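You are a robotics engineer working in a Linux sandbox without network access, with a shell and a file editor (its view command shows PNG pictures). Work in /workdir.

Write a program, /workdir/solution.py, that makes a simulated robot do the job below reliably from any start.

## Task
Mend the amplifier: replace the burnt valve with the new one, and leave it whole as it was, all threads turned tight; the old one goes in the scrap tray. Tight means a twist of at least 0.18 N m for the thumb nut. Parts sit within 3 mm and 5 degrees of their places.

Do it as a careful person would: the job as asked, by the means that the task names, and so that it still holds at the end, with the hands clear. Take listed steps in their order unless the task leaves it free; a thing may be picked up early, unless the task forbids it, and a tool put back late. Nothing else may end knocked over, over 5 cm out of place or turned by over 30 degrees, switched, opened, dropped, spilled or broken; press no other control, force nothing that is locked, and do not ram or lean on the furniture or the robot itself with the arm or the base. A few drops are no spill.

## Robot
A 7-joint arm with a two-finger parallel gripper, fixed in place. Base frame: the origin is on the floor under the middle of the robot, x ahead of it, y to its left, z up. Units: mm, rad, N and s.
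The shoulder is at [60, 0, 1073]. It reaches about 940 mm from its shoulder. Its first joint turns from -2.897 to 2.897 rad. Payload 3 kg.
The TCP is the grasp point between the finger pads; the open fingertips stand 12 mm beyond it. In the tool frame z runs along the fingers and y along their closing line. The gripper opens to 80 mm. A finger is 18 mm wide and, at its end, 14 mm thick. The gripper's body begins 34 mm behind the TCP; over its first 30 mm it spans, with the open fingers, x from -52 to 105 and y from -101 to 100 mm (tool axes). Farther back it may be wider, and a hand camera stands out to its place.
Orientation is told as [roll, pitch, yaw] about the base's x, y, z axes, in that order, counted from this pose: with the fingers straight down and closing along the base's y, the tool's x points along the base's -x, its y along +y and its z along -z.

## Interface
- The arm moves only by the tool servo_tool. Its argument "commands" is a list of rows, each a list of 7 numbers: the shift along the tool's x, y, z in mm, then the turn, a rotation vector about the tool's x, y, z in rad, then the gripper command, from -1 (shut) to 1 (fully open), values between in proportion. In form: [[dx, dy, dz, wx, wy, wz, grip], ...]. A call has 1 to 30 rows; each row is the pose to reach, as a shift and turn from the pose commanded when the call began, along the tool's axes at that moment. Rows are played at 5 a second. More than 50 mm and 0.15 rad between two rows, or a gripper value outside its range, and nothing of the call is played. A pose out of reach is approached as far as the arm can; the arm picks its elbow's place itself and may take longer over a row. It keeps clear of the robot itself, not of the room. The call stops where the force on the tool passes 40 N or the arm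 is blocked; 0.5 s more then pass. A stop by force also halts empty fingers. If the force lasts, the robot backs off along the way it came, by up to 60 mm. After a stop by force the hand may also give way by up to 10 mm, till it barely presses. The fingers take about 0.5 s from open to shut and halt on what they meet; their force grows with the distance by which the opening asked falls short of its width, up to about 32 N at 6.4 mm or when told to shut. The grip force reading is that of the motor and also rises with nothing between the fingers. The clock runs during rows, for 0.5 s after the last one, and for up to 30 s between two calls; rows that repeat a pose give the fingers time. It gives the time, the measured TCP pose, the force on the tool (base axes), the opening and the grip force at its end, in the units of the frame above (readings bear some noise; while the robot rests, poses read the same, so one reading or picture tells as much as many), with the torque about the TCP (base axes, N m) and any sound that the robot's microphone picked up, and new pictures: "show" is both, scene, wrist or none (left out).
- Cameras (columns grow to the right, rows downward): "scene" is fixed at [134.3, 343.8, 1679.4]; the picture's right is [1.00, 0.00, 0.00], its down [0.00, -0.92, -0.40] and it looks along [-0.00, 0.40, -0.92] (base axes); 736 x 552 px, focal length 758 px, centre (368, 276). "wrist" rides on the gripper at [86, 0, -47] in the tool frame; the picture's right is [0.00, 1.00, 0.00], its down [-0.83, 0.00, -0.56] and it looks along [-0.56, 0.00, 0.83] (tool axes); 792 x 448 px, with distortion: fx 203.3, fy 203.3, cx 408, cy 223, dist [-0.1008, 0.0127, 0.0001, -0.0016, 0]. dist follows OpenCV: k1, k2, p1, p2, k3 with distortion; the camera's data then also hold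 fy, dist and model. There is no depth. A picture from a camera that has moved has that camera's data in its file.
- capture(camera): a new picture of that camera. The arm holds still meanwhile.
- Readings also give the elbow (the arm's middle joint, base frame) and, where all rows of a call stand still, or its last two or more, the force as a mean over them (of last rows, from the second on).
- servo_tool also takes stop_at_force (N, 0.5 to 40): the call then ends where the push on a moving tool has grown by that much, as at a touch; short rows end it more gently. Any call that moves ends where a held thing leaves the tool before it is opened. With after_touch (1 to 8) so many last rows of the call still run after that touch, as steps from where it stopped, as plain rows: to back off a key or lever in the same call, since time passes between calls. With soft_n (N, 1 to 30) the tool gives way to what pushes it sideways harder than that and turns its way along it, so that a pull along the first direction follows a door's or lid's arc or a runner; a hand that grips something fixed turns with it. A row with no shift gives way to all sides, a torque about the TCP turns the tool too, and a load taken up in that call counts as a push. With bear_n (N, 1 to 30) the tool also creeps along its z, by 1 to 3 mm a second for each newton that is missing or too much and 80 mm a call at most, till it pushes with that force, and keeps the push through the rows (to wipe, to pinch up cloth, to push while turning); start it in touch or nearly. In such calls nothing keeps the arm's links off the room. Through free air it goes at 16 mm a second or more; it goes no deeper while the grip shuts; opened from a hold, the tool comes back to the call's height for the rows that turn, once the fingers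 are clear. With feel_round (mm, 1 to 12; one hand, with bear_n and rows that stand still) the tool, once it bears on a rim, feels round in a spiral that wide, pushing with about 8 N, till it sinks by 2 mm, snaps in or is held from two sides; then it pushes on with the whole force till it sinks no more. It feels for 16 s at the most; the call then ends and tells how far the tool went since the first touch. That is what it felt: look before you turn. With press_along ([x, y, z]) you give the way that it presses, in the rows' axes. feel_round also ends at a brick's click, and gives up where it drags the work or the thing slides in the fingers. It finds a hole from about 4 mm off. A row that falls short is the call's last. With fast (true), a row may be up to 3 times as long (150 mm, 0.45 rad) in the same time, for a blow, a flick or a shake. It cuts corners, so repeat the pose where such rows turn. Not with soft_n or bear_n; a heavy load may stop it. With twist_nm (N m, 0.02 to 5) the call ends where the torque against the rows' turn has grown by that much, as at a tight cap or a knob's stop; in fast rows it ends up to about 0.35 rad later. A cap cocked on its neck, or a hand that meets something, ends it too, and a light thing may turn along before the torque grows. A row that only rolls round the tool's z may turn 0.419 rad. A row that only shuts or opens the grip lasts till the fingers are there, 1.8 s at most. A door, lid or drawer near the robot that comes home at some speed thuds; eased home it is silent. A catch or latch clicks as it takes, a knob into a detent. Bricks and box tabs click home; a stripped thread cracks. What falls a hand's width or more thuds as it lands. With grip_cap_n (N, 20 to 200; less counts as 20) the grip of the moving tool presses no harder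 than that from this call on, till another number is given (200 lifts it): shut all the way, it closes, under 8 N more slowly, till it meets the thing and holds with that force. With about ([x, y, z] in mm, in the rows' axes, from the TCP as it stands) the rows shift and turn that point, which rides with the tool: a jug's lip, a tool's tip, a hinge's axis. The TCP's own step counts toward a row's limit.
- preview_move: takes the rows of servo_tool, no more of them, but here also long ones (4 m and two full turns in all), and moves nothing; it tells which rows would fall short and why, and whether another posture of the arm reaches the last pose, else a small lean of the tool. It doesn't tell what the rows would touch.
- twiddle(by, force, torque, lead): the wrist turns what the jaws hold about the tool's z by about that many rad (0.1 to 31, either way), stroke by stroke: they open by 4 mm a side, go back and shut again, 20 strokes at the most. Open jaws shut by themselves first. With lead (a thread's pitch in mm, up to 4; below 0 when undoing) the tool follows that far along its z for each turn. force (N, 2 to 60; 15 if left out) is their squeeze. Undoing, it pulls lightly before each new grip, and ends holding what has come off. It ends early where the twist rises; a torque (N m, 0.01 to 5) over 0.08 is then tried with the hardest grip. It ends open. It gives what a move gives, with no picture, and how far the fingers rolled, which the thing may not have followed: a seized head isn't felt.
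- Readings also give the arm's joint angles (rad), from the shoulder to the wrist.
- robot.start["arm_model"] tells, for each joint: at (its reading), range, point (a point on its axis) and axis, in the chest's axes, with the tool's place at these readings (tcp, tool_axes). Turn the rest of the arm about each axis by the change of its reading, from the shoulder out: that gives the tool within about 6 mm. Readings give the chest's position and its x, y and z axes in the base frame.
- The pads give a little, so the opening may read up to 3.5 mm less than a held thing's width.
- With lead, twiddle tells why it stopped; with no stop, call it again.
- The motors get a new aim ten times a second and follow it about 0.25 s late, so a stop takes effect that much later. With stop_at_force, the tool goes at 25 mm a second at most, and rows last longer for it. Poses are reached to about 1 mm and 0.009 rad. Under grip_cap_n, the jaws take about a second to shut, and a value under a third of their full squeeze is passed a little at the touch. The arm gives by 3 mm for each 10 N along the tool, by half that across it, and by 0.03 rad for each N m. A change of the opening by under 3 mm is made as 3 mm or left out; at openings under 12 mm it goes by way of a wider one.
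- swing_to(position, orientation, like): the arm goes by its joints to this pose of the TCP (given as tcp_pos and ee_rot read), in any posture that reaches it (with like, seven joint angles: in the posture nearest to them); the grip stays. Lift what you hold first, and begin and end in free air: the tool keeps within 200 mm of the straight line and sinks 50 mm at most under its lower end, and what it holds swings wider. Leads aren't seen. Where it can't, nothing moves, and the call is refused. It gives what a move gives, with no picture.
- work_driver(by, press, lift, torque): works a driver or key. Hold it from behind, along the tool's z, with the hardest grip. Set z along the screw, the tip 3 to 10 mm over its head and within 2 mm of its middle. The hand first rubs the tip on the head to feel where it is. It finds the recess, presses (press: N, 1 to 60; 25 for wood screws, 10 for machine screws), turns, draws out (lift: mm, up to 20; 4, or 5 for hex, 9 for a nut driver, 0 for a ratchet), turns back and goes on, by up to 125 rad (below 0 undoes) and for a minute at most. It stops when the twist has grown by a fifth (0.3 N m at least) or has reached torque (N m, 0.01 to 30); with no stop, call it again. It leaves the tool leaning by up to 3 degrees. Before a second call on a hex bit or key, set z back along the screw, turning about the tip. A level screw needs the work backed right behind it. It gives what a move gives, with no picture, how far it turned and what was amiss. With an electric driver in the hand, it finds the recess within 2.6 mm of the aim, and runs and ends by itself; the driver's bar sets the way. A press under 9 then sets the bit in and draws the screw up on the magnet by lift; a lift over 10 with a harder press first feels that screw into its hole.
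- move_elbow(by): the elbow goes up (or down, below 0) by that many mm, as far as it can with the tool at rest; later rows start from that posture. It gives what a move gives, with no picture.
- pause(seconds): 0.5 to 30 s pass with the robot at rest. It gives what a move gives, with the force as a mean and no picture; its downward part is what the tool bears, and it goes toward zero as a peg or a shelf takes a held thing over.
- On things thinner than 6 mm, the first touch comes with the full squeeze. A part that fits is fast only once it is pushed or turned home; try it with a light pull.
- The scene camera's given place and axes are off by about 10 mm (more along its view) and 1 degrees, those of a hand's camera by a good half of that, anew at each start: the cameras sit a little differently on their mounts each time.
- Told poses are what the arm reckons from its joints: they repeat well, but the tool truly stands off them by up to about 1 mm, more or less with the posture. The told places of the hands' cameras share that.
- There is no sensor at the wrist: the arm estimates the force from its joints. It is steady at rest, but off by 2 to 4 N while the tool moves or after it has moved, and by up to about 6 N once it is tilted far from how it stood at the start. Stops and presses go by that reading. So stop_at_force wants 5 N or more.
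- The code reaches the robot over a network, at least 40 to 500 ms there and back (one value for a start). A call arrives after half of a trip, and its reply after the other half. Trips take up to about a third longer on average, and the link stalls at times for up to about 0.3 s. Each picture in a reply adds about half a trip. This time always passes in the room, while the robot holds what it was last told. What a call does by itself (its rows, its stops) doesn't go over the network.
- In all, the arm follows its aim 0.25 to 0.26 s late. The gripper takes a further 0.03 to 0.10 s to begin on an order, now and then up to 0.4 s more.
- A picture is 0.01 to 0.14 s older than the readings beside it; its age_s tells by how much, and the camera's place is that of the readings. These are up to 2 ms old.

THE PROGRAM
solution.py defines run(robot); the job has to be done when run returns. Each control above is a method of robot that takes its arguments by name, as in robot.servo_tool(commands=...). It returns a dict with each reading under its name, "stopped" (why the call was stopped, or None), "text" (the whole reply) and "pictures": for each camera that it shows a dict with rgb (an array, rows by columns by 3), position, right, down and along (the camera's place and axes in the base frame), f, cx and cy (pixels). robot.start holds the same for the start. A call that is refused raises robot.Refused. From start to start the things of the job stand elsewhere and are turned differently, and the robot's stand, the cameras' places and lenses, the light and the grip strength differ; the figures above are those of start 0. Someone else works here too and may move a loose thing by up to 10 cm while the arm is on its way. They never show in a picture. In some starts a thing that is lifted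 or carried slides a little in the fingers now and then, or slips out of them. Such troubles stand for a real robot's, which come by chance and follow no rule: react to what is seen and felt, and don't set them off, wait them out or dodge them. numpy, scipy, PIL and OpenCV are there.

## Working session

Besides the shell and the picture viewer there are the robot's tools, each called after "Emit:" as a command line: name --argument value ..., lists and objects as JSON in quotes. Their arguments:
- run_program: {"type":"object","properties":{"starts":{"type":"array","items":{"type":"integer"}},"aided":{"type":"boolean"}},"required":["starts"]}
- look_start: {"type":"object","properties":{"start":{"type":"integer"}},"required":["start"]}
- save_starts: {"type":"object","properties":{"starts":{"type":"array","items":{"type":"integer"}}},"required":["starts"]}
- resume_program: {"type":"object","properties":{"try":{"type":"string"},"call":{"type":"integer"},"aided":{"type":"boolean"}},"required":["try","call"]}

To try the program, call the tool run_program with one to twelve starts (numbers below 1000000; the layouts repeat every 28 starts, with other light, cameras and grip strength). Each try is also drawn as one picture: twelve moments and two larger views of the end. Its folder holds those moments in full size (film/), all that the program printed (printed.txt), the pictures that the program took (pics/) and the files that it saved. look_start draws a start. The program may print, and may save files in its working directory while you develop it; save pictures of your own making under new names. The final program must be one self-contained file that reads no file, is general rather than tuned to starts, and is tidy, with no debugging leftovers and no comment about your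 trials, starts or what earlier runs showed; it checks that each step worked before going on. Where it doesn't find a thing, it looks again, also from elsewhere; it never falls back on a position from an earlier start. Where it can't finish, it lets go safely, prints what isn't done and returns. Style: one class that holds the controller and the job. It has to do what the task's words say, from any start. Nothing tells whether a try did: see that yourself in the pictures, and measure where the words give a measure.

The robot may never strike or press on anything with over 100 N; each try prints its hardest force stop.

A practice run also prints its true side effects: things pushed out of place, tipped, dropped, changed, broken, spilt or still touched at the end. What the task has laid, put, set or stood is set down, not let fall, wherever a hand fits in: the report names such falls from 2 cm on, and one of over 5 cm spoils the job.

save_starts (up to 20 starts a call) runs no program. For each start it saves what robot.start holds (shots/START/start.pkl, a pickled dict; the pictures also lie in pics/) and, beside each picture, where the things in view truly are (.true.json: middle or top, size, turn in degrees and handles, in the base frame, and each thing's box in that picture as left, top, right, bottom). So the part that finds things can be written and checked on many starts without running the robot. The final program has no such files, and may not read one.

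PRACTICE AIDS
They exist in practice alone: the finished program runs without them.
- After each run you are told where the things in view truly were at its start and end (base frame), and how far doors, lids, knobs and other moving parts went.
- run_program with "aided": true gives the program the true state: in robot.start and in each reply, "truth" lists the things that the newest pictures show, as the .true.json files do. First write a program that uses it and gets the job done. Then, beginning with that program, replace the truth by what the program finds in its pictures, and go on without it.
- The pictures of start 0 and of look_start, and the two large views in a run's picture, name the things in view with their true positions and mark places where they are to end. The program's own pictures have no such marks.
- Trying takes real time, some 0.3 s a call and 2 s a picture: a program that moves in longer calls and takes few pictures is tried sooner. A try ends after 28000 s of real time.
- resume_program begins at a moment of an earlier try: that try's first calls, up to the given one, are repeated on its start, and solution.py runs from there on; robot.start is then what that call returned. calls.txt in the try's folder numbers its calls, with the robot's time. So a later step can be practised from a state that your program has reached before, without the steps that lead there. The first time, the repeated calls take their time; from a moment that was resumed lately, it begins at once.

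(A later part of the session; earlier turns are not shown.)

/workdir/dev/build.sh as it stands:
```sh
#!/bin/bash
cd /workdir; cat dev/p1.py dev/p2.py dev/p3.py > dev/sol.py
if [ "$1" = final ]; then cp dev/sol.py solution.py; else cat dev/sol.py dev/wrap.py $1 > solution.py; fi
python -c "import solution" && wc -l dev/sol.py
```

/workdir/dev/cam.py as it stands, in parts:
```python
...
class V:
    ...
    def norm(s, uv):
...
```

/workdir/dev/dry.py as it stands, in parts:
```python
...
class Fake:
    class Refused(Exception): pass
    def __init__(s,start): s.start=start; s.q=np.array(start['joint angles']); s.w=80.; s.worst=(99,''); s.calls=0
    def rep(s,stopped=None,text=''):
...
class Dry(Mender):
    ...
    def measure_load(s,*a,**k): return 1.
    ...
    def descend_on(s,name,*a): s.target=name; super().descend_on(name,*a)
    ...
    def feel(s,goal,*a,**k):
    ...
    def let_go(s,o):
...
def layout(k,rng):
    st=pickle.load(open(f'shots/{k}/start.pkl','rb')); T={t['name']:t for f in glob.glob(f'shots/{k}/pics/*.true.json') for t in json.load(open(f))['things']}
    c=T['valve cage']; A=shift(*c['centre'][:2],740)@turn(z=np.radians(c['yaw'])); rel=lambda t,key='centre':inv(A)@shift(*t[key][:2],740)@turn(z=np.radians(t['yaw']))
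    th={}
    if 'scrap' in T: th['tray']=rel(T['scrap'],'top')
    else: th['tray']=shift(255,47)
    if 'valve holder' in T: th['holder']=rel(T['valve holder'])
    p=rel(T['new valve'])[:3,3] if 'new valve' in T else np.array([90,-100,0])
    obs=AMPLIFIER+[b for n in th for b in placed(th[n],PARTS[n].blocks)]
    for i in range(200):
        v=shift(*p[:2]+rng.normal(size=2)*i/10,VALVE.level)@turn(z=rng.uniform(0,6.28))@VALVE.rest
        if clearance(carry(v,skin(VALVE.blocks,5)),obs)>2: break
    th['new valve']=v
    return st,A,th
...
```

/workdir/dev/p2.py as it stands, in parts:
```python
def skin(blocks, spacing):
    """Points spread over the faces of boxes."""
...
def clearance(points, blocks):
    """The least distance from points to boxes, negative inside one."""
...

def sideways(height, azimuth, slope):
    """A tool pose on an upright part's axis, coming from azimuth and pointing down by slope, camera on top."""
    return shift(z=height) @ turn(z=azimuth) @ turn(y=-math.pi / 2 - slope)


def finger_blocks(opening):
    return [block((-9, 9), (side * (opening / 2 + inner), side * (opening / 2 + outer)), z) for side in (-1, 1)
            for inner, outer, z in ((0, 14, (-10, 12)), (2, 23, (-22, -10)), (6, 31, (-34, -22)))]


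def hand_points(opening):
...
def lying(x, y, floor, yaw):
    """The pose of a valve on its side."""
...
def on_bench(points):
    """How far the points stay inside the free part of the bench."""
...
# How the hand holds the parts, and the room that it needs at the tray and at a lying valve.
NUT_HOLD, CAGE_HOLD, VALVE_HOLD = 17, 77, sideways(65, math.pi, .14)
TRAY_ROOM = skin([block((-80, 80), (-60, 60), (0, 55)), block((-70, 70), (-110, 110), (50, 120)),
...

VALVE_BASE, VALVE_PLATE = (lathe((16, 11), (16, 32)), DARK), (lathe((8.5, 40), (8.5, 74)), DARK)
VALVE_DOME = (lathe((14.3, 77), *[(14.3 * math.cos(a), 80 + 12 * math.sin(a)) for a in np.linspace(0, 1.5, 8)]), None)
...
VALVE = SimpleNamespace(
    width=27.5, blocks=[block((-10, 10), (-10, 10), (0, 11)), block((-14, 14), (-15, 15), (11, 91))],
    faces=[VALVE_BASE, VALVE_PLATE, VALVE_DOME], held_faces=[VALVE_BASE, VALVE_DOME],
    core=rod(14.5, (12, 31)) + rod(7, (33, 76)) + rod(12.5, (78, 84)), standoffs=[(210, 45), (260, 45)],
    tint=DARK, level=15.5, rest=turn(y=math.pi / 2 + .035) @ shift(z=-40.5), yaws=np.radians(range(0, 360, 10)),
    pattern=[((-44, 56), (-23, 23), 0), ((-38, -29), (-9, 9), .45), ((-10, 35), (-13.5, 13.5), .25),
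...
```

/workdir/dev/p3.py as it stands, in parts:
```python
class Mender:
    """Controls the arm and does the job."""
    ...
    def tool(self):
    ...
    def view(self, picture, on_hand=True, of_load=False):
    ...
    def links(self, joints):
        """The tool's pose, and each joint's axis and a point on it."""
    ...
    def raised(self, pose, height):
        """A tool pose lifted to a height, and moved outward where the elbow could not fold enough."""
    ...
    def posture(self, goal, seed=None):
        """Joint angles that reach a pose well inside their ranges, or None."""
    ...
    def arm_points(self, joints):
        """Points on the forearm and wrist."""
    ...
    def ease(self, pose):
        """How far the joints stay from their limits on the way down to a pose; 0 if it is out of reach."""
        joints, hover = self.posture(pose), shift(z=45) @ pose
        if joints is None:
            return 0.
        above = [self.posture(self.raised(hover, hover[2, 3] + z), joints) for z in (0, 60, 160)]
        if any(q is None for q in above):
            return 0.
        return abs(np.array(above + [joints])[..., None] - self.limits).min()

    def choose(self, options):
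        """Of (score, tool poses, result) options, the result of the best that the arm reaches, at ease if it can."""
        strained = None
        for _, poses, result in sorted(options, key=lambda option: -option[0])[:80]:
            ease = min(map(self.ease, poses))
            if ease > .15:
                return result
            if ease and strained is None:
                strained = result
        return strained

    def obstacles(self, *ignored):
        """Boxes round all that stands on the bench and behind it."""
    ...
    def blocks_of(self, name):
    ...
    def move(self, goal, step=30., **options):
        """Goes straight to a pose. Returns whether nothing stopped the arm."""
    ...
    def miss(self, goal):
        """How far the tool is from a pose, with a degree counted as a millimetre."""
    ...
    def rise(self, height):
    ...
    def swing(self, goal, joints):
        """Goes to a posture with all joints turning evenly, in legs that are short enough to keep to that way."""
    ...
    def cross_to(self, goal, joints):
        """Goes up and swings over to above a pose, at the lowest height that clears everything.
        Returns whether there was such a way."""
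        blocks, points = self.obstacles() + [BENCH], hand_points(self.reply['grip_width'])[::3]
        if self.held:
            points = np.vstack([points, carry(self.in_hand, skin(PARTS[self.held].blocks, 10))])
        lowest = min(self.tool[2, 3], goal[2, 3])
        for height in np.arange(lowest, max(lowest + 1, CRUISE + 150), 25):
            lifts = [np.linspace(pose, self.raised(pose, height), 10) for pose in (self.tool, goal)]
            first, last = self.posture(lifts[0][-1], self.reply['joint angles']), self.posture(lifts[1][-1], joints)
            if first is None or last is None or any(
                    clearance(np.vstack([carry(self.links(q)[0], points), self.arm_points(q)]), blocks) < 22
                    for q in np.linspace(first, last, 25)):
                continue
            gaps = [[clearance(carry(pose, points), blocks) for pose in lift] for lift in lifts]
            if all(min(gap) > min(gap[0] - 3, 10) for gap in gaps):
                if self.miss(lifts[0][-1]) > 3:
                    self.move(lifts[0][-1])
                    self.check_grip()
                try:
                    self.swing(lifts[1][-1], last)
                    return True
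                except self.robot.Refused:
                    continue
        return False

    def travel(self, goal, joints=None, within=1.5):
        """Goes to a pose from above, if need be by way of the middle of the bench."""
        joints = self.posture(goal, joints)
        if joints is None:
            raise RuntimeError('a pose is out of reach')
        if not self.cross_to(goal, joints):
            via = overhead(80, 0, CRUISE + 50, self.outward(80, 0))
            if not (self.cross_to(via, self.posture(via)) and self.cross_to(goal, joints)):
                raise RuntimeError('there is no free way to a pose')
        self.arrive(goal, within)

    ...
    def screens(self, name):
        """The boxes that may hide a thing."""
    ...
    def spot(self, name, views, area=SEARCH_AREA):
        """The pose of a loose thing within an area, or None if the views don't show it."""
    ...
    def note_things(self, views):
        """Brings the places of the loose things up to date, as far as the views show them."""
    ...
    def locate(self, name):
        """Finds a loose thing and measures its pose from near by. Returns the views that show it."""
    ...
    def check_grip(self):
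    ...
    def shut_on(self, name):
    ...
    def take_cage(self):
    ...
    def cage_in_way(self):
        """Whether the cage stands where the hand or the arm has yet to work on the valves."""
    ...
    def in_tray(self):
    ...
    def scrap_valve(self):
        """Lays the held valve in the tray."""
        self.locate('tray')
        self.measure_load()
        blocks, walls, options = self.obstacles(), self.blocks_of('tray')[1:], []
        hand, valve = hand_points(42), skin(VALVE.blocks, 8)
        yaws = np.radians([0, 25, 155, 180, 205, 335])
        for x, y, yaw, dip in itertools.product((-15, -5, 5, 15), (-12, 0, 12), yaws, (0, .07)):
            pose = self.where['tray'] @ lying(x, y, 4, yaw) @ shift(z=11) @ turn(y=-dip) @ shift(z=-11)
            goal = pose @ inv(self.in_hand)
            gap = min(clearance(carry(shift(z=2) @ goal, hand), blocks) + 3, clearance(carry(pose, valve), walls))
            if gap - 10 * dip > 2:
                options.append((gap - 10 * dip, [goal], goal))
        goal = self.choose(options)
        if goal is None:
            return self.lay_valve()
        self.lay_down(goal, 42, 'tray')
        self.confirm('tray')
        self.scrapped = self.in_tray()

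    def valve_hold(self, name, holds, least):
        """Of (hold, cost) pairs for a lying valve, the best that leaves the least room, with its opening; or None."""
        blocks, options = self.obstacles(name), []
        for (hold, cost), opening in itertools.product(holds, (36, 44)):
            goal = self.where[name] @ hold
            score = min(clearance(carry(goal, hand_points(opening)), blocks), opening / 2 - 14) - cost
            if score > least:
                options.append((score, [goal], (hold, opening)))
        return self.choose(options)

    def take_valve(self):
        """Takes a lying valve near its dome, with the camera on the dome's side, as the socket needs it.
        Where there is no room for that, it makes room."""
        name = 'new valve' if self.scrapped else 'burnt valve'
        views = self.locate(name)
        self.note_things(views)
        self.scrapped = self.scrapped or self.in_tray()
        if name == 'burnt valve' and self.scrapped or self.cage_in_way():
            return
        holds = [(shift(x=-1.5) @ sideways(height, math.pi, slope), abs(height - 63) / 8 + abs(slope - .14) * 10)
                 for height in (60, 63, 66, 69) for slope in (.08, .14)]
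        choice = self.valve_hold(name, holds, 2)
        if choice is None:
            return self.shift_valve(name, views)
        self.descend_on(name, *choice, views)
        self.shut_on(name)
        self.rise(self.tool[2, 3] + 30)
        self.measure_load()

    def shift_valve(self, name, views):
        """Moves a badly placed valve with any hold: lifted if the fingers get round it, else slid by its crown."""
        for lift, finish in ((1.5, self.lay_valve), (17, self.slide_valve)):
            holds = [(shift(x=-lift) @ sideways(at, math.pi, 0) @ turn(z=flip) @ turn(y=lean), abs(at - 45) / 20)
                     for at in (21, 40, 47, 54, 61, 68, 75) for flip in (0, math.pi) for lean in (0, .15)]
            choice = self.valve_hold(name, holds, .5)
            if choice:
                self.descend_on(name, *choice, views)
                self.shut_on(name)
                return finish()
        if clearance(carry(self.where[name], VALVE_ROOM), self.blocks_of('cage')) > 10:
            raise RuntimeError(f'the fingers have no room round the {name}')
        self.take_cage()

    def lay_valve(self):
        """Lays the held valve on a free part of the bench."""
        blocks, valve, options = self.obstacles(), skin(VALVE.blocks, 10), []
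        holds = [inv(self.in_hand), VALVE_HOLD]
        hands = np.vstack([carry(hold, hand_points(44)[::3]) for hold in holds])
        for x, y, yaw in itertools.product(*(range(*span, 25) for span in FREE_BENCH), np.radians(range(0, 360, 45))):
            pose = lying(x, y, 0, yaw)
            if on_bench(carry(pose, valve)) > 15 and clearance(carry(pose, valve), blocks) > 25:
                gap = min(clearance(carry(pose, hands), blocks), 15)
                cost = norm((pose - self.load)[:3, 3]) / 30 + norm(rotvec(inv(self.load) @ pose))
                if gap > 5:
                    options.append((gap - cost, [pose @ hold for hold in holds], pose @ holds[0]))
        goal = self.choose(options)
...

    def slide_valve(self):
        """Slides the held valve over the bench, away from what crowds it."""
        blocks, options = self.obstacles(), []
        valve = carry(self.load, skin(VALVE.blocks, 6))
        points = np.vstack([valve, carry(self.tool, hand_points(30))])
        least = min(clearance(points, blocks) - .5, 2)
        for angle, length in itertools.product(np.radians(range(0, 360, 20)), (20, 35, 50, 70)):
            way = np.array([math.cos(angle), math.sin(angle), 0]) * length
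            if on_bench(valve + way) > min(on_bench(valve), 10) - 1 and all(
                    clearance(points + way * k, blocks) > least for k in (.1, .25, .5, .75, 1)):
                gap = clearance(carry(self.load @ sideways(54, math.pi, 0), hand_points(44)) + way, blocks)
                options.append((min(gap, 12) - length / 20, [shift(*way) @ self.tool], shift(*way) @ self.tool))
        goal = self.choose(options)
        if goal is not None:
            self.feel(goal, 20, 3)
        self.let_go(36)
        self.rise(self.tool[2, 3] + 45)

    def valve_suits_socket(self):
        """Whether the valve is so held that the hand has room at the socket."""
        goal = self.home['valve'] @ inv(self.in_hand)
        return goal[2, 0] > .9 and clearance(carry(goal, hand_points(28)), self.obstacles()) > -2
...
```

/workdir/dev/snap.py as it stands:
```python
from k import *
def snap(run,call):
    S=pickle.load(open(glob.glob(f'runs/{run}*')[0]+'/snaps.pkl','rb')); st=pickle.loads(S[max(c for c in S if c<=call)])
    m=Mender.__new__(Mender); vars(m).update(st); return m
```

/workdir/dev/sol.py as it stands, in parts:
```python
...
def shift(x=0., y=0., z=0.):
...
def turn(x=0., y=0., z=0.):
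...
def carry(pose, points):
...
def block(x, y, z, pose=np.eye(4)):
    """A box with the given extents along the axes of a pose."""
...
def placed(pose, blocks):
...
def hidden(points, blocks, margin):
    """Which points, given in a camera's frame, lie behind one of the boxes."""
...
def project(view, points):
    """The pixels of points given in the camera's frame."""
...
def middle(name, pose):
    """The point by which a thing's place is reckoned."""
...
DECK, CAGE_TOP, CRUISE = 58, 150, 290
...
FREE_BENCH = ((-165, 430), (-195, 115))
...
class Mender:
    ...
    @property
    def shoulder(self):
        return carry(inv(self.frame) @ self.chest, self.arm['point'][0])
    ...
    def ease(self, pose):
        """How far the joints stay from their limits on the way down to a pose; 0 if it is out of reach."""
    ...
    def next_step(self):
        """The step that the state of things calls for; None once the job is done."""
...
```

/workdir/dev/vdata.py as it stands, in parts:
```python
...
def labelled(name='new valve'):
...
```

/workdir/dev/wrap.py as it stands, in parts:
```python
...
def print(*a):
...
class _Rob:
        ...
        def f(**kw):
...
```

```bash
cd /workdir; cat > /tmp/t17.py <<'E'
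import sys; sys.path.insert(0,'dev'); sys.argv=['x','1']
from dry import *
k=17
st,A,th=layout(k,np.random.default_rng(k+100)); r=Fake(st); m=Dry(r); r.m=m; m.A,m.things=A,th; m.upset=None; m.reply=r.rep()
np.set_printoptions(precision=1,suppress=True)
for n in th: print(n, middle(n,th[n]), np.degrees(math.atan2(*th[n][1::-1,2 if 'valve' in n else 0])))
for i in range(14):
    s=m.next_step(); s(); print(s.__name__, m.held, 'new valve' in m.where and middle('new valve',m.where['new valve']), 'cage' in m.where and m.where['cage'][:2,3])
E
OMP_NUM_THREADS=1 python /tmp/t17.py
```

```text
tray [  78. -124.   22.] 178.00000000000003
holder [220. -98.  16.] 0.0
new valve [221.    3.   15.5] -142.648233480326
find_amplifier None [221.    3.   15.5] [0. 0.]
unscrew_nut None [221.    3.   15.5] [0. 0.]
take_cage cage [221.    3.   15.5] False
put_down None [221.    3.   15.5] [355. -35.]
pull_valve burnt valve [221.    3.   15.5] [355. -35.]
scrap_valve None [221.    3.   15.5] [355. -35.]
take_valve None [224.5  22.7  15.5] [355. -35.]
take_valve None [221.    3.   15.5] [355. -35.]
take_valve None [224.5  22.7  15.5] [355. -35.]
take_valve None [221.    3.   15.5] [355. -35.]
take_valve None [224.5  22.7  15.5] [355. -35.]
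take_valve None [221.    3.   15.5] [355. -35.]
take_valve None [224.5  22.7  15.5] [355. -35.]
take_valve None [221.    3.   15.5] [355. -35.]
```

```bash
cd /workdir; python - <<'E'
s=open('dev/p3.py').read()
a=s.index("    def valve_hold(self"); b=s.index("    def lay_valve(self)")
s=s[:a]+'''    def valve_hold(self, name, holds, least):
        """The best of (hold, cost) pairs for a lying valve that scores at least so much, and its opening; or None."""
        blocks, options = self.obstacles(name), []
        for opening in (36, 44):
            points = hand_points(opening)
            for hold, cost in holds:
                goal = self.where[name] @ hold
                gap = min(clearance(carry(goal, points), blocks), opening / 2 - 14)
                if gap > least:
                    options.append((gap - cost, [goal], (hold, opening)))
        return self.choose(options)

    def take_valve(self):
        """Takes a lying valve near its dome, with the camera on the dome's side, as the socket needs it.
        Where there is no room for that, it makes room."""
        name = 'new valve' if self.scrapped else 'burnt valve'
        views = self.locate(name)
        self.note_things(views)
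        self.scrapped = self.scrapped or self.in_tray()
        if name == 'burnt valve' and self.scrapped or self.cage_in_way():
            return None
        for holds, least, finish in ((READY_HOLDS, 2.5, self.lift_valve), (LIFTING_HOLDS, 1.5, self.lay_valve),
                                     (CROWN_HOLDS, 1, self.slide_valve)):
            choice = self.valve_hold(name, holds, least)
            if choice:
                self.descend_on(name, *choice, views)
                self.shut_on(name)
                return finish()
            if holds is LIFTING_HOLDS and clearance(carry(self.where[name], VALVE_ROOM), self.blocks_of('cage')) < 5:
                return self.take_cage()
        raise RuntimeError(f'the fingers have no room round the {name}')

    def lift_valve(self):
        self.rise(self.tool[2, 3] + 30)
        self.measure_load()

'''+s[b:]
a=s.index("    def slide_valve(self)"); b=s.index("    def valve_suits_socket(self)")
s=s[:a]+'''    def slide_valve(self):
        """Slides the held valve over the bench to where the fingers can get round it."""
        blocks, options = self.obstacles(), []
        valve = carry(self.load, skin(VALVE.blocks, 6))
        points = np.vstack([valve, carry(self.tool, hand_points(28))])
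        least = min(clearance(points, blocks) - .5, 2)
        hands = [carry(self.load @ valve_grip(at, flip=flip), hand_points(44)) for at in (40, 65) for flip in (0, 1)]
        for angle in np.radians(range(0, 360, 15)):
            for length in (3, *range(10, 130, 10)):
                way = np.array([math.cos(angle), math.sin(angle), 0]) * length
                if clearance(points + way, blocks) < least or on_bench(valve + way) < min(on_bench(valve) - 1, 10):
                    break
                gap, goal = max(clearance(hand + way, blocks) for hand in hands), shift(*way) @ self.tool
                options.append((min(gap, 9) - length / 30, [goal], goal))
        goal = self.choose(options)
        if goal is not None:
            self.feel(goal, 20, 3)
        self.let_go(36)
        self.rise(self.tool[2, 3] + 45)

'''+s[b:]
open('dev/p3.py','w').write(s)
s=open('dev/p2.py').read()
a=s.index("def sideways("); b=s.index("def finger_blocks")
s=s[:a]+'''def valve_grip(at, slope=0., short=0., roll=0., flip=0):
    """A tool pose across a valve, that far from its foot and short of its axis. The fingers slope toward the foot,
    and the camera is on the dome's side unless the hand is flipped."""
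    return (shift(z=at) @ turn(z=math.pi + roll) @ shift(x=short) @ turn(y=-math.pi / 2 - slope)
            @ turn(z=flip * math.pi))


'''+s[b:]
a=s.index("NUT_HOLD, CAGE_HOLD, VALVE_HOLD"); b=s.index("VALVE_BASE, VALVE_PLATE")
s=s[:a]+'''NUT_HOLD, CAGE_HOLD, VALVE_HOLD = 17, 77, valve_grip(65, .14)
TRAY_ROOM = skin([block((-80, 80), (-60, 60), (0, 55)), block((-70, 70), (-110, 110), (50, 120)),
                  block((-150, 150), (-35, 35), (50, 120))], 15)
VALVE_ROOM = np.vstack([carry(hold, hand_points(44)[::3]) for hold in (VALVE_HOLD, valve_grip(45, flip=1))])

# Holds on a lying valve, each with a cost: those fit for the socket, others that lift it, and those on its crown.
READY_HOLDS = [(valve_grip(at, slope, 1.5), abs(at - 63) / 8 + abs(slope - .14) * 10)
               for at in (60, 63, 66, 69) for slope in (.08, .14)]
LIFTING_HOLDS, CROWN_HOLDS = (
    [(valve_grip(at, slope, short, roll, flip), abs(at - 45) / 20 + abs(slope) * 4 + abs(roll) * 10)
     for at in (21, 40, 47, 54, 61, 68, 75) for slope in (-.3, -.15, 0, .15, .3) for flip in (0, 1)
     for short, roll in depths] for depths in ([(3, 0), (6, -.15), (6, .15)], [(17, 0)]))

'''+s[b:]
open('dev/p2.py','w').write(s)
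E
dev/build.sh; cat > dev/vplace.py <<'E'
import sys; sys.path.insert(0,'dev')
from dry import *
from collections import Counter
np.set_printoptions(precision=0,suppress=True)
seed=int(sys.argv[1])
for k in map(int,sys.argv[2:]):
    rng=np.random.default_rng(k+100*seed)
    st,A,th=layout(k,rng); r=Fake(st); m=Dry(r); r.m=m; m.A,m.things=A,th; m.upset=None; m.reply=r.rep()
    while not m.scrapped: m.next_step()()
    import copy; saved=copy.deepcopy({k_:v for k_,v in vars(m).items() if k_!='robot'}); q=r.q.copy(); res=[]
    for trial in range(6):
        vars(m).update(copy.deepcopy(saved)); r.q=q.copy(); r.w=42
        obs=m.obstacles('new valve')
        for i in range(500):
            v=lying(*middle('new valve',th['new valve'])[:2]+rng.uniform(-80,80,2),0,rng.uniform(0,6.28)); P=carry(v,skin(VALVE.blocks,5))
            if 2<clearance(P,obs)<30 and on_bench(P)>0: break
        m.where['new valve']=v; log=[]
        for n in ('lay_valve','slide_valve','take_cage'):
            def w(n=n): log.append(n[:5]); return getattr(Dry,n)(m)
            setattr(m,n,w)
        try:
            for i in range(7):
                if m.held=='new valve': break
                m.next_step()()
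            else: log.append('LOOP')
        except RuntimeError as e: log.append('FAIL '+str(e))
        for n in ('lay_valve','slide_valve','take_cage'): delattr(m,n)
        if log and log[-1][0] in 'LF': log.append(str(middle('new valve',v)[:2])+str(round(math.degrees(math.atan2(v[1,2],v[0,2])))))
        res.append('+'.join(log) or '-')
    print(k,res,flush=True)
E
export OMP_NUM_THREADS=1 OPENBLAS_NUM_THREADS=1; (timeout 550 python dev/vplace.py 1 17 0 2 4 6 8 10 12 14 > /tmp/d1 2>&1 & timeout 550 python dev/vplace.py 1 1 3 5 7 9 11 13 15 22 > /tmp/d2 2>&1; wait); cat /tmp/d1 /tmp/d2
```

```text
1449 dev/sol.py
17 ['take_', 'lay_v+FAIL there is no room for the new valve+[230.  61.]113', 'lay_v', 'FAIL the fingers have no room round the new valve+[162.  36.]-90', 'take_+lay_v', 'lay_v']
0 ['lay_v', 'lay_v', 'lay_v', 'take_+FAIL the fingers have no room round the new valve+[  14. -102.]-163', 'lay_v', 'take_+FAIL the fingers have no room round the new valve+[ 26. -96.]-157']
2 ['take_+FAIL the fingers have no room round the new valve+[ 25. -90.]19', 'lay_v', 'lay_v', 'lay_v', 'lay_v', 'lay_v']
4 ['-', '-', '-', '-', '-', '-']
6 ['lay_v', '-', '-', '-', 'lay_v', 'lay_v']
8 ['FAIL the fingers have no room round the new valve+[ 68. -81.]26', 'take_+lay_v', 'lay_v+FAIL there is no room for the new valve+[ -34. -130.]160', 'lay_v', 'lay_v', 'take_+lay_v+FAIL there is no room for the new valve+[ -27. -120.]110']
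10 ['lay_v', '-', 'lay_v', '-', '-', 'lay_v']
12 ['lay_v+FAIL there is no room for the new valve+[  37. -129.]113', 'FAIL the fingers have no room round the new valve+[-17. -95.]-161', 'lay_v', 'lay_v', '-', 'lay_v']
14 ['-', 'lay_v', '-', 'lay_v', 'lay_v+FAIL there is no room for the new valve+[ 100. -106.]167', 'lay_v']
1 ['-', 'lay_v', 'lay_v', '-', 'lay_v', '-']
3 ['lay_v', '-', '-', '-', 'lay_v', '-']
5 ['-', 'lay_v', 'lay_v', 'lay_v+FAIL there is no room for the new valve+[  59. -108.]60', 'lay_v', 'lay_v']
7 ['lay_v', '-', 'lay_v', 'lay_v', 'lay_v', '-']
9 ['lay_v', '-', 'lay_v', '-', 'lay_v', 'lay_v']
11 ['lay_v', 'lay_v', 'lay_v', 'lay_v', 'lay_v+FAIL there is no room for the new valve+[ 128. -110.]89', 'lay_v']
13 ['-', '-', 'lay_v', 'lay_v', 'FAIL the fingers have no room round the new valve+[264. -28.]1', 'slide']
15 ['lay_v+FAIL there is no room for the new valve+[ -27. -116.]78', 'lay_v', 'lay_v+FAIL there is no room for the new valve+[-87. -98.]57', 'FAIL the fingers have no room round the new valve+[-107.  -70.]-14', 'FAIL the fingers have no room round the new valve+[ -2. -78.]161', '-']
22 ['-', '-', 'lay_v', '-', 'lay_v', 'FAIL a pose is out of reach+[ 272. -145.]148']
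```

```bash
cd /workdir; sed -i 's/\[(17, 0)\]))/[(17, 0), (10, -.35), (10, .35)]))/' dev/p2.py; dev/build.sh; cat > /tmp/t2.py <<'E'
import sys; sys.path.insert(0,'dev'); sys.argv=['x','1']
from dry import *
np.set_printoptions(precision=2,suppress=True)
for k,p,yaw in ((15,(-27,-116),78),(11,(128,-110),89),(22,(272,-145),148),(13,(264,-28),1),(0,(14,-102),-163),(15,(-107,-70),-14)):
    st,A,th=layout(k,np.random.default_rng(k+100)); r=Fake(st); m=Dry(r); r.m=m; m.A,m.things=A,th; m.upset=None; m.reply=r.rep()
    while not m.scrapped: m.next_step()()
    m.where['new valve']=lying(*p,0,math.radians(yaw))
    print(k,{n:middle(n,w)[:2].round() for n,w in m.where.items()},'shoulder',m.shoulder.round())
    ch=m.choose
    def choose(o):
        res=ch(o); print('  choose',len(o),res is not None,traceback.extract_stack()[-2].name); 
        if res is None and o: 
            for s_,poses,_ in sorted(o,key=lambda o:-o[0])[:80:20]: print('    ',round(s_,1),[(q[:3,3].round(),round(m.ease(q),2)) for q in poses])
        return res
    m.choose=choose
    try:
        for i in range(3):
            if m.held!='new valve': m.next_step()()
    except RuntimeError as e: print('  ',e,[f.name for f in traceback.extract_tb(e.__traceback__)][1:], m.in_hand[:3])
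E
OMP_NUM_THREADS=1 python /tmp/t2.py
```

```text
1449 dev/sol.py
15 {'tray': array([255.,  47.]), 'holder': array([220., -98.]), 'new valve': array([ -27., -116.]), 'nut': array([ 335., -115.]), 'cage': array([ 395., -115.]), 'burnt valve': array([240.,  47.])} shoulder [ 352. -464.  333.]
  choose 0 False valve_hold
  choose 98 True valve_hold
  choose 0 False lay_valve
   there is no room for the new valve ['take_valve', 'lay_valve'] [[ 0.15  0.   -0.99 40.  ]
 [-0.    1.    0.    0.  ]
 [ 0.99  0.    0.15 -3.01]]
11 {'tray': array([255.,  47.]), 'holder': array([220., -98.]), 'new valve': array([ 128., -110.]), 'nut': array([ 335., -135.]), 'cage': array([-125., -135.]), 'burnt valve': array([240.,  47.])} shoulder [ 402. -563.  333.]
  choose 0 False valve_hold
  choose 144 True valve_hold
  choose 0 False lay_valve
   there is no room for the new valve ['take_valve', 'lay_valve'] [[ 0.15  0.   -0.99 46.92]
 [-0.    1.    0.    0.  ]
 [ 0.99  0.    0.15 -4.06]]
22 {'tray': array([255.,  47.]), 'holder': array([290., -85.]), 'new valve': array([ 272., -145.]), 'nut': array([ 375., -115.]), 'cage': array([ -85., -155.]), 'burnt valve': array([240.,  47.])} shoulder [ 260. -446.  333.]
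  choose 0 False valve_hold
  choose 0 False valve_hold
  choose 194 True valve_hold
   a pose is out of reach ['take_valve', 'descend_on', 'descend_on', 'travel'] [[  0.14   0.     0.99 -64.36]
 [  0.    -1.     0.     0.  ]
 [  0.99   0.    -0.14   9.07]]
13 {'tray': array([255.,  47.]), 'holder': array([271., -95.]), 'new valve': array([264., -28.]), 'nut': array([ 375., -135.]), 'cage': array([-125., -135.]), 'burnt valve': array([240.,  47.])} shoulder [ 453. -513.  333.]
  choose 0 False valve_hold
  choose 0 False valve_hold
  choose 0 False valve_hold
   the fingers have no room round the new valve ['take_valve'] [[  0.14   0.     0.99 -64.36]
 [  0.    -1.    -0.     0.  ]
 [  0.99   0.    -0.14   9.07]]
0 {'tray': array([255.,  47.]), 'holder': array([220., -98.]), 'new valve': array([  14., -102.]), 'nut': array([ 335., -135.]), 'cage': array([-105., -155.]), 'burnt valve': array([240.,  47.])} shoulder [  20. -706.  333.]
  choose 0 False valve_hold
  choose 0 False valve_hold
  choose 2 True take_cage
  choose 17 True park
  choose 0 False valve_hold
  choose 0 False valve_hold
  choose 140 True valve_hold
  choose 147 True slide_valve
15 {'tray': array([255.,  47.]), 'holder': array([220., -98.]), 'new valve': array([-107.,  -70.]), 'nut': array([ 335., -115.]), 'cage': array([ 395., -115.]), 'burnt valve': array([240.,  47.])} shoulder [ 352. -464.  333.]
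  choose 0 False valve_hold
  choose 0 False valve_hold
  choose 0 False valve_hold
   the fingers have no room round the new valve ['take_valve'] [[  0.14   0.     0.99 -64.36]
 [  0.    -1.     0.     0.  ]
 [  0.99   0.    -0.14   9.07]]
```

```bash
cd /workdir; python - <<'E'
s=open('dev/p3.py').read()
def rep(a,b):
    global s
    assert s.count(a)==1,(a,s.count(a)); s=s.replace(a,b)
rep('''        joints, hover = self.posture(pose), shift(z=45) @ pose
        if joints is None:
            return 0.
        above = [self.posture(self.raised(hover, hover[2, 3] + z), joints) for z in (0, 60, 160)]
        if any(q is None for q in above):
            return 0.
        return abs(np.array(above + [joints])[..., None] - self.limits).min()
''','''        hover = shift(z=45) @ pose
        joints = self.posture(hover)
        if joints is None:
            return 0.
        way = [self.posture(at, joints) for at in (pose, *(self.raised(hover, hover[2, 3] + z) for z in (60, 160)))]
        return 0. if any(q is None for q in way) else abs(np.array(way + [joints])[..., None] - self.limits).min()
''')
rep('''        for x, y, yaw in itertools.product(*(range(*span, 25) for span in FREE_BENCH), np.radians(range(0, 360, 45))):
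            pose = lying(x, y, 0, yaw)
            if on_bench(carry(pose, valve)) > 15 and clearance(carry(pose, valve), blocks) > 25:
                gap = min(clearance(carry(pose, hands), blocks), 15)
''','''        for x, y, yaw in itertools.product(*(range(*span, 15) for span in FREE_BENCH), np.radians(range(0, 360, 45))):
            pose = lying(x, y, 0, yaw)
            if on_bench(carry(pose, valve)) > 10 and clearance(carry(pose, valve), blocks) > 22:
                gap = min(clearance(carry(pose, hands), blocks), 12)
''')
rep("                if gap > 5:\n","                if gap > 4:\n")
open('dev/p3.py','w').write(s)
E
dev/build.sh
export OMP_NUM_THREADS=1 OPENBLAS_NUM_THREADS=1; (timeout 570 python dev/vplace.py 1 17 0 2 8 12 14 > /tmp/d1 2>&1 & timeout 570 python dev/vplace.py 1 5 11 13 15 22 > /tmp/d2 2>&1; wait); cat /tmp/d1 /tmp/d2
```

```text
1448 dev/sol.py
17 ['take_', 'lay_v', 'lay_v', 'FAIL the fingers have no room round the new valve+[162.  36.]-90', 'take_+lay_v', 'lay_v']
0 ['lay_v', 'lay_v', 'lay_v', 'take_+slide', 'lay_v', 'take_+slide']
2 ['take_+slide', 'lay_v', 'lay_v', 'lay_v', 'lay_v', 'lay_v']
    short 0.024 [ 1.  0. -0.  3. -1.  0.  2.] ['lay_valve', 'lay_down', 'move', 'play']
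    short 0.031 [ 2.  0. -0.  3. -1.  0.  2.] ['lay_valve', 'lay_down', 'move', 'play']
8 ['slide', 'take_+lay_v', 'lay_v', 'lay_v', 'lay_v', 'take_+lay_v']
    short 0.019 [-0.  0. -0.  3. -1.  0.  2.] ['descend_on', 'arrive', 'move', 'play']
    short 0.017 [ 0.  0. -0.  3. -1.  0.  2.] ['descend_on', 'move', 'play']
12 ['lay_v', 'slide+lay_v+FAIL there is no free way to a pose+[-17. -95.]-161', 'lay_v', 'lay_v', '-', 'lay_v']
14 ['-', 'lay_v', '-', 'lay_v', 'lay_v', 'lay_v']
5 ['-', 'lay_v', 'lay_v', 'lay_v', 'lay_v', 'lay_v']
11 ['lay_v', 'lay_v', 'lay_v', 'lay_v', 'lay_v', 'lay_v']
13 ['-', '-', 'lay_v', 'lay_v', 'FAIL the fingers have no room round the new valve+[264. -28.]1', 'slide']
15 ['lay_v', 'lay_v', 'lay_v', 'FAIL the fingers have no room round the new valve+[-107.  -70.]-14', 'FAIL the fingers have no room round the new valve+[ -2. -78.]161', '-']
22 ['-', '-', 'lay_v+FAIL there is no free way to a pose+[ 220. -131.]135', '-', 'lay_v', 'slide']
```

```bash
cd /workdir; python - <<'E'
s=open('dev/p3.py').read()
def rep(a,b):
    global s
    assert s.count(a)==1,(a,s.count(a)); s=s.replace(a,b)
rep('''        strained = None
        for _, poses, result in sorted(options, key=lambda option: -option[0])[:80]:
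''','''        ranked, strained = sorted(options, key=lambda option: -option[0]), None
        for _, poses, result in ranked[:30] + ranked[30::len(ranked) // 90 + 1]:
''')
open('dev/p3.py','w').write(s)
E
dev/build.sh; cat > /tmp/t2.py <<'E'
import sys; sys.path.insert(0,'dev'); sys.argv=['x','1']
from dry import *
np.set_printoptions(precision=2,suppress=True)
for k,p,yaw in ((22,(220,-131),135),(12,(-17,-95),-161)):
    st,A,th=layout(k,np.random.default_rng(k+100)); r=Fake(st); m=Dry(r); r.m=m; m.A,m.things=A,th; m.upset=None; m.reply=r.rep()
    while not m.scrapped: m.next_step()()
    m.where['new valve']=lying(*p,0,math.radians(yaw))
    print(k,{n:middle(n,w)[:2].round() for n,w in m.where.items()},'shoulder',m.shoulder.round())
    ct=m.cross_to
    def cross_to(g,j):
        res=ct(g,j)
        if not res:
            print('  fail',m.tool[:3,3],g[:3,3],np.array(m.reply['joint angles']),j, m.posture(m.tool,m.reply['joint angles']))
            for h in (50,100,150,250,350): print('    ',h,m.posture(m.raised(m.tool,h),m.reply['joint angles']),m.posture(m.raised(g,h),j))
        return res
    m.cross_to=cross_to
    try:
        for i in range(3):
            if m.held!='new valve': m.next_step()()
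    except RuntimeError as e: print('  ',e,[f.name for f in traceback.extract_tb(e.__traceback__)][1:], m.in_hand[:3])
print(m.limits)
E
OMP_NUM_THREADS=1 python /tmp/t2.py
```

```text
1448 dev/sol.py
22 {'tray': array([255.,  47.]), 'holder': array([290., -85.]), 'new valve': array([ 220., -131.]), 'nut': array([ 375., -115.]), 'cage': array([ -85., -155.]), 'burnt valve': array([240.,  47.])} shoulder [ 260. -446.  333.]
  fail [ 215.33 -126.33   38.27] [ 143.4  -165.     63.27] [ 1.98  1.44 -1.28  2.77  1.77  1.34  1.56] [-1.13  0.32  1.23  2.88 -1.17  0.37 -3.48] [ 1.59  0.61 -1.09  2.77  1.39  0.54  1.56]
     50 [ 1.72  0.73 -1.22  2.76  1.41  0.68  1.57] [-1.2   0.43  1.28  2.87 -1.27  0.46 -3.42]
     100 [ 1.89  1.08 -1.47  2.71  1.39  1.09  1.61] [-1.45  1.17  1.51  2.81 -1.5   1.21 -3.37]
     150 [ 1.94  1.26 -1.64  2.7   1.33  1.33  1.63] [-1.41  1.31  1.66  2.72 -1.39  1.41 -3.4 ]
     250 [ 1.94  1.38 -1.93  2.63  1.13  1.58  1.63] [-1.36  1.41  1.94  2.62 -1.18  1.64 -3.41]
     350 [ 1.86  1.38 -2.16  2.47  0.94  1.76  1.62] [-1.26  1.42  2.17  2.46 -1.01  1.84 -3.4 ]
  fail [ 80.    -0.   363.27] [ 143.4  -165.     63.27] [ 0.38 -0.22 -0.    2.23 -0.    1.13  0.  ] [-1.13  0.32  1.23  2.88 -1.17  0.37 -3.48] [ 0.38 -0.22 -0.    2.23 -0.    1.13 -0.  ]
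     50 [ 0.38 -0.22 -0.    2.23 -0.    1.13 -0.  ] [-1.2   0.43  1.28  2.87 -1.27  0.46 -3.42]
     100 [ 0.38 -0.22 -0.    2.23 -0.    1.13 -0.  ] [-1.45  1.17  1.51  2.81 -1.5   1.21 -3.37]
     150 [ 0.38 -0.22 -0.    2.23 -0.    1.13 -0.  ] [-1.41  1.31  1.66  2.72 -1.39  1.41 -3.4 ]
     250 [ 0.38 -0.22 -0.    2.23 -0.    1.13 -0.  ] [-1.36  1.41  1.94  2.62 -1.18  1.64 -3.41]
     350 [ 0.38 -0.22 -0.    2.23 -0.    1.13 -0.  ] [-1.26  1.42  2.17  2.46 -1.01  1.84 -3.4 ]
   there is no free way to a pose ['take_valve', 'lay_valve', 'lay_down', 'travel'] [[  0.   0.   1. -47.]
 [  0.  -1.   0.   0.]
 [  1.   0.  -0.   3.]]
12 {'tray': array([255.,  47.]), 'holder': array([221., -98.]), 'new valve': array([-17., -95.]), 'nut': array([ 335., -135.]), 'cage': array([ 395., -115.]), 'burnt valve': array([240.,  47.])} shoulder [ 168. -463.  333.]
  fail [  -0.01 -133.59   63.04] [  5.95 -79.43 178.5 ] [ 0.51  0.51 -1.    2.53 -1.92 -0.37 -0.77] [-0.39 -0.12  0.    2.66  0.    0.6   0.54] [ 0.28  0.42 -0.72  2.44 -2.37 -0.28 -0.32]
     50 [ 0.28  0.42 -0.72  2.44 -2.37 -0.28 -0.32] [-0.39 -0.12  0.    2.66  0.    0.6   0.54]
     100 [ 0.42  0.42 -0.84  2.34 -2.53 -0.41 -0.11] [-0.39 -0.12  0.    2.66  0.    0.6   0.54]
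     150 [ 0.58  0.38 -0.99  2.27 -2.66 -0.54  0.03] [-0.39 -0.12  0.    2.66  0.    0.6   0.54]
     250 None [-0.39 -0.28  0.    2.6   0.    0.82  0.54]
     350 None [-0.39 -0.42  0.    2.45  0.    1.11  0.54]
  fail [  -0.01 -133.59   63.04] [ 80.   0. 340.] [ 0.51  0.51 -1.    2.53 -1.92 -0.37 -0.77] [-0.59 -0.23 -0.    2.31 -0.    1.07  0.  ] [ 0.28  0.42 -0.72  2.44 -2.37 -0.28 -0.32]
     50 [ 0.28  0.42 -0.72  2.44 -2.37 -0.28 -0.32] [-0.6  -0.23 -0.    2.31 -0.    1.07 -0.  ]
     100 [ 0.42  0.42 -0.84  2.34 -2.53 -0.41 -0.11] [-0.6  -0.23 -0.    2.31 -0.    1.07 -0.  ]
     150 [ 0.58  0.38 -0.99  2.27 -2.66 -0.54  0.03] [-0.6  -0.23 -0.    2.31 -0.    1.07 -0.  ]
     250 None [-0.6  -0.23 -0.    2.31 -0.    1.07 -0.  ]
     350 None [-0.6  -0.24 -0.    2.29 -0.    1.1  -0.  ]
   there is no free way to a pose ['take_valve', 'locate', 'look_at', 'look_round', '<genexpr>', 'look_from', 'travel'] [[-0.15  0.   -0.99 52.94]
 [ 0.    1.    0.    0.  ]
 [ 0.99  0.   -0.15 11.04]]
[[-2.86  2.86]
 [-1.73  1.73]
 [-2.86  2.86]
 [ 0.1   3.04]
 [-2.86  2.86]
 [-0.58  3.12]
 [-3.65  2.08]]
```

```bash
cd /workdir; python - <<'E'
s=open('dev/p3.py').read()
def rep(a,b):
    global s
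    assert s.count(a)==1,(a,s.count(a)); s=s.replace(a,b)
rep('''        """How far the joints stay from their limits on the way down to a pose; 0 if it is out of reach."""''','''        """How far the joints stay from their limits, and the elbow from lying over, on the way down to a pose.
        0 if the pose is out of reach."""''')
rep('''        return 0. if any(q is None for q in way) else abs(np.array(way + [joints])[..., None] - self.limits).min()
''','''        if any(q is None for q in way):
            return 0.
        way = np.array(way + [joints])
        return min(abs(way[..., None] - self.limits).min(), max(.01, 1 - abs(way[:, 2]).max()))
''')
a=s.index("        lowest = min(self.tool[2, 3], goal[2, 3])"); b=s.index("    def travel(self")
s=s[:a]+'''        lowest = min(self.tool[2, 3], goal[2, 3])
        ends = [(self.tool, self.reply['joint angles']), (goal, joints)]
        tops = list(ends)
        for height in np.arange(lowest, max(lowest + 1, CRUISE + 150), 25):
            for k, (pose, seed) in enumerate(ends):
                above = self.posture(self.raised(pose, height), seed)
                tops[k] = tops[k] if above is None else (self.raised(pose, height), above)
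            if any(clearance(np.vstack([carry(self.links(q)[0], points), self.arm_points(q)]), blocks) < 22
                   for q in np.linspace(tops[0][1], tops[1][1], 25)):
                continue
            gaps = [[clearance(carry(pose, points), blocks) for pose in np.linspace(end[0], top[0], 10)]
                    for end, top in zip(ends, tops)]
            if all(min(gap) > min(gap[0] - 3, 10) for gap in gaps):
                if self.miss(tops[0][0]) > 3:
                    self.move(tops[0][0])
                    self.check_grip()
                try:
                    self.swing(*tops[1])
                    return True
                except self.robot.Refused:
                    ends[0] = tops[0] = self.tool, self.reply['joint angles']
        return False

'''+s[b:]
open('dev/p3.py','w').write(s)
E
dev/build.sh; OMP_NUM_THREADS=1 python /tmp/t2.py | head -30 &
cat > dev/veval2.py <<'E'
from vdata import *
cv2.setNumThreads(1)
D=labelled(sys.argv[1]); name=sys.argv[1]; import collections; C=collections.Counter(); t0=time.process_time()
for i,p in list(enumerate(D))[::int(sys.argv[2])]:
    m=Mender.__new__(Mender); m.where=p.where; view=p.v
    if p.held==name or 'pull_valve' in p.stack and p.stack[-2]=='pull_valve': continue
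    t=p.truth.get(name if name!='nut' else 'thumb nut')
    pose=m.spot(name,[view])
    vis=False
    if t:
        c=carry(inv(p.frame),t['centre']); q=carry(view.eye,[c]); e=inv(view.eye)[:3,3]-c
        vis=c[2]<30 and (abs(project(view,q)[0]-[396,224])<[340,180]).all() and not hidden(q,placed(view.eye,m.screens(name))+view.hand,25)[0] and e[2]/norm(e)>.7
    good=pose is not None and t and norm((carry(pose,[0,0,45.5 if name!='nut' else 8])-c)[:2])<8
    k='hit' if good else 'FALSE' if pose is not None else 'MISS' if vis else 'none'
    C[k,bool(vis)]+=1
    if k in('FALSE','MISS'): print(k,i,p.run,p.call,p.stack[-4:],None if pose is None else pose[:3,3],t and c,flush=True)
print(C,time.process_time()-t0)
E
OMP_NUM_THREADS=1 timeout 550 python dev/veval2.py 'burnt valve' 2; wait
```

```text
1455 dev/sol.py
22 {'tray': array([255.,  47.]), 'holder': array([290., -85.]), 'new valve': array([ 220., -131.]), 'nut': array([ 375., -115.]), 'cage': array([ -85., -155.]), 'burnt valve': array([240.,  47.])} shoulder [ 260. -446.  333.]
    short 0.011 [ 0.67  0.13 -0.23  2.84 -0.87  0.18  2.08] ['descend_on', 'travel', 'arrive', 'move', 'play']
    short 0.046 [ 0.82  0.19 -0.37  2.83 -0.89  0.12  2.08] ['descend_on', 'arrive', 'move', 'play']
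    short 0.015 [ 0.88  0.2  -0.43  2.83 -0.85  0.11  2.08] ['descend_on', 'arrive', 'move', 'play']
12 {'tray': array([255.,  47.]), 'holder': array([221., -98.]), 'new valve': array([-17., -95.]), 'nut': array([ 335., -135.]), 'cage': array([ 395., -115.]), 'burnt valve': array([240.,  47.])} shoulder [ 168. -463.  333.]
    short 0.049 [ 0.75  0.56 -1.26  2.34 -2.25 -0.58 -0.36] ['locate', 'look_at', 'look_round', '<genexpr>', 'look_from', 'travel', 'cross_to', 'move', 'play']
    short 0.038 [-0.41  0.39 -0.1   2.58 -1.83  0.01  2.08] ['descend_on', 'move', 'play']
    short 0.015 [-0.46  0.39 -0.05  2.59 -1.81  0.03  2.08] ['descend_on', 'arrive', 'move', 'play']
[[-2.86  2.86]
 [-1.73  1.73]
 [-2.86  2.86]
 [ 0.1   3.04]
 [-2.86  2.86]
 [-0.58  3.12]
 [-3.65  2.08]]
FALSE 92 023_start29 15 ['find_amplifier', 'calibrate', '<genexpr>', 'look_from'] [313.37 -79.15  16.9 ] [35.92  1.77 94.44]
FALSE 110 023_start29 121 ['recover', 'survey', '<genexpr>', 'look_from'] [277.13  47.79  16.9 ] [265.02  42.78  20.44]
FALSE 118 023_start29 198 ['locate', 'look_at', '<genexpr>', 'look_from'] [273.08  56.18  16.9 ] [265.02  42.78  20.44]
FALSE 124 023_start29 230 ['locate', 'look_at', '<genexpr>', 'look_from'] [230.21  21.18  16.91] [265.02  42.78  20.44]
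FALSE 146 023_start30 114 ['locate', 'look_at', '<genexpr>', 'look_from'] [205.58  36.76  16.92] [264.34  47.76  19.67]
FALSE 150 023_start30 144 ['locate', 'look_at', '<genexpr>', 'look_from'] [221.11  26.46  16.93] [264.34  47.76  19.67]
FALSE 152 023_start30 208 ['locate', 'look_at', '<genexpr>', 'look_from'] [287.41  43.51  16.93] [264.34  47.76  19.67]
FALSE 158 023_start30 237 ['locate', 'look_at', '<genexpr>', 'look_from'] [219.49  57.18  16.93] [264.34  47.76  19.67]
FALSE 188 023_start37 211 ['locate', 'look_at', '<genexpr>', 'look_from'] [208.67  24.9   16.93] [266.29  46.54  18.64]
FALSE 240 023_start41 131 ['locate', 'look_at', '<genexpr>', 'look_from'] [222.84  18.43  16.91] [266.81  34.88  21.26]
FALSE 248 023_start41 176 ['locate', 'look_at', '<genexpr>', 'look_from'] [226.68  20.94  16.91] [266.81  34.88  21.26]
FALSE 250 023_start41 182 ['fit_valve', 'take_new_valve', 'descend_on', 'confirm'] [213.21  57.24  17.03] [266.81  34.88  21.26]
FALSE 256 023_start41 245 ['locate', 'look_at', '<genexpr>', 'look_from'] [233.83  16.51  16.94] [266.81  34.88  21.26]
FALSE 260 023_start41 417 ['recover', 'survey', '<genexpr>', 'look_from'] [281.23  41.38  16.91] [266.81  34.88  21.26]
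FALSE 266 023_start41 724 ['recover', 'survey', '<genexpr>', 'look_from'] [280.23  41.92  16.91] [266.81  34.88  21.26]
MISS 294 023_start45 206 ['mend', 'fit_cage', 'lower_cage', 'measure_load'] None [  90.81 -124.81   20.04]
FALSE 320 023_start46 109 ['locate', 'look_at', '<genexpr>', 'look_from'] [212.27  35.68  16.92] [266.05  44.62  19.94]
FALSE 372 023_start47 187 ['locate', 'look_at', '<genexpr>', 'look_from'] [225.64  24.77  16.93] [264.48  41.81  21.29]
FALSE 386 023_start47 285 ['locate', 'look_at', '<genexpr>', 'look_from'] [262.39   7.5   16.94] [264.48  41.81  21.29]
FALSE 408 023_start50 134 ['locate', 'look_at', '<genexpr>', 'look_from'] [214.96  24.95  16.92] [268.37  47.48  21.42]
FALSE 422 023_start50 229 ['locate', 'look_at', '<genexpr>', 'look_from'] [255.56   0.47  16.9 ] [268.37  47.48  21.42]
FALSE 430 023_start51 12 ['find_amplifier', 'calibrate', '<genexpr>', 'look_from'] [298.19  20.03  16.91] [34.74 -0.16 93.44]
FALSE 432 023_start51 18 ['find_amplifier', 'calibrate', '<genexpr>', 'look_from'] [298.54  21.24  16.92] [34.74 -0.16 93.44]
FALSE 438 023_start51 74 ['scrap_valve', 'survey', '<genexpr>', 'look_from'] [271.07  51.73  16.91] [34.74 -0.16 93.44]
FALSE 446 023_start51 113 ['locate', 'guesses', '<genexpr>', 'look_from'] [298.28  19.76  16.91] [326.63 100.17  19.44]
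FALSE 450 023_start51 121 ['locate', 'guesses', '<genexpr>', 'look_from'] [300.93  22.    16.91] [326.63 100.17  19.44]
FALSE 456 023_start51 133 ['locate', 'guesses', '<genexpr>', 'look_from'] [234.43 153.79  16.92] [326.63 100.17  19.44]
FALSE 462 023_start51 147 ['locate', 'guesses', '<genexpr>', 'look_from'] [271.77  51.95  16.92] [326.63 100.17  19.44]
FALSE 468 023_start51 159 ['locate', 'guesses', '<genexpr>', 'look_from'] [349.61 108.35  16.93] [326.63 100.17  19.44]
FALSE 474 023_start51 175 ['locate', 'guesses', '<genexpr>', 'look_from'] [288.14  77.17  16.92] [326.63 100.17  19.44]
FALSE 480 023_start51 187 ['locate', 'guesses', '<genexpr>', 'look_from'] [351.03 103.17  16.93] [326.63 100.17  19.44]
FALSE 484 023_start51 197 ['recover', 'survey', '<genexpr>', 'look_from'] [271.54  51.11  16.92] [326.63 100.17  19.44]
FALSE 502 023_start52 105 ['locate', 'look_at', '<genexpr>', 'look_from'] [225.5   30.96  16.93] [265.11  46.78  19.69]
FALSE 536 023_start55 136 ['locate', 'look_at', '<genexpr>', 'look_from'] [226.    27.58  16.91] [265.45  46.59  20.05]
Counter({('none', False): 170, ('FALSE', False): 33, ('hit', False): 24, ('hit', True): 18, ('MISS', True): 1}) 372.172735685
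```

```bash
cd /workdir; export OMP_NUM_THREADS=1 OPENBLAS_NUM_THREADS=1; (timeout 560 python dev/veval2.py 'new valve' 2 > /tmp/d1 2>&1 & timeout 560 python dev/veval2.py 'nut' 3 > /tmp/d2 2>&1; wait); cat /tmp/d1 /tmp/d2; free -m
```

```text
FALSE 4 020_start0 34 ['run', 'mend', 'unscrew_nut', 'measure_load'] [ 470.93 -158.65   16.91] [  82.37 -107.12   16.09]
MISS 6 020_start0 57 ['run', 'mend', 'lift_cage', 'measure_load'] None [  82.37 -107.12   16.09]
FALSE 60 020_start5 107 ['mend', 'take_new_valve', 'shift_valve', 'descend_on'] [ -89.02 -132.45   16.89] [  97.65 -117.5    15.45]
MISS 148 023_start30 121 ['take_new_valve', 'shift_valve', 'descend_on', 'confirm'] None [  82.01 -106.86   15.67]
FALSE 188 023_start37 211 ['locate', 'look_at', '<genexpr>', 'look_from'] [208.47  16.13  16.88] [35.7   1.66 92.64]
MISS 242 023_start41 136 ['take_new_valve', 'shift_valve', 'descend_on', 'confirm'] None [ 216.49 -107.2    17.26]
FALSE 294 023_start45 206 ['mend', 'fit_cage', 'lower_cage', 'measure_load'] [287.58  11.11  16.92] [33.98 -0.73 94.04]
FALSE 322 023_start46 115 ['fit_valve', 'take_new_valve', 'descend_on', 'confirm'] [ 250.52 -183.84   16.91] [ 250.47 -185.34   15.94]
FALSE 374 023_start47 193 ['fit_valve', 'take_new_valve', 'descend_on', 'confirm'] [191.32 -65.89  16.92] [ 189.78 -119.53   17.29]
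FALSE 386 023_start47 285 ['locate', 'look_at', '<genexpr>', 'look_from'] [137.56  93.09  16.95] [34.74  1.14 95.29]
FALSE 438 023_start51 74 ['scrap_valve', 'survey', '<genexpr>', 'look_from'] [251.4   -4.23  16.91] [300.71  24.14  15.44]
FALSE 472 023_start51 169 ['recover', 'survey', '<genexpr>', 'look_from'] [249.03  -1.42  16.91] [300.71  24.14  15.44]
FALSE 474 023_start51 175 ['locate', 'guesses', '<genexpr>', 'look_from'] [263.97  18.39  16.92] [300.71  24.14  15.44]
FALSE 484 023_start51 197 ['recover', 'survey', '<genexpr>', 'look_from'] [249.6   -3.33  16.91] [300.71  24.14  15.44]
Counter({('none', False): 138, ('hit', True): 86, ('hit', False): 32, ('FALSE', False): 10, ('MISS', True): 3, ('FALSE', True): 1}) 463.500219377
               total        used        free      shared  buff/cache   available
Mem:            3984         378        3646          13         167        3606
Swap:              0           0           0bash:  5769 Killed                     timeout 560 python dev/veval2.py 'nut' 3 > /tmp/d2 2>&1
```

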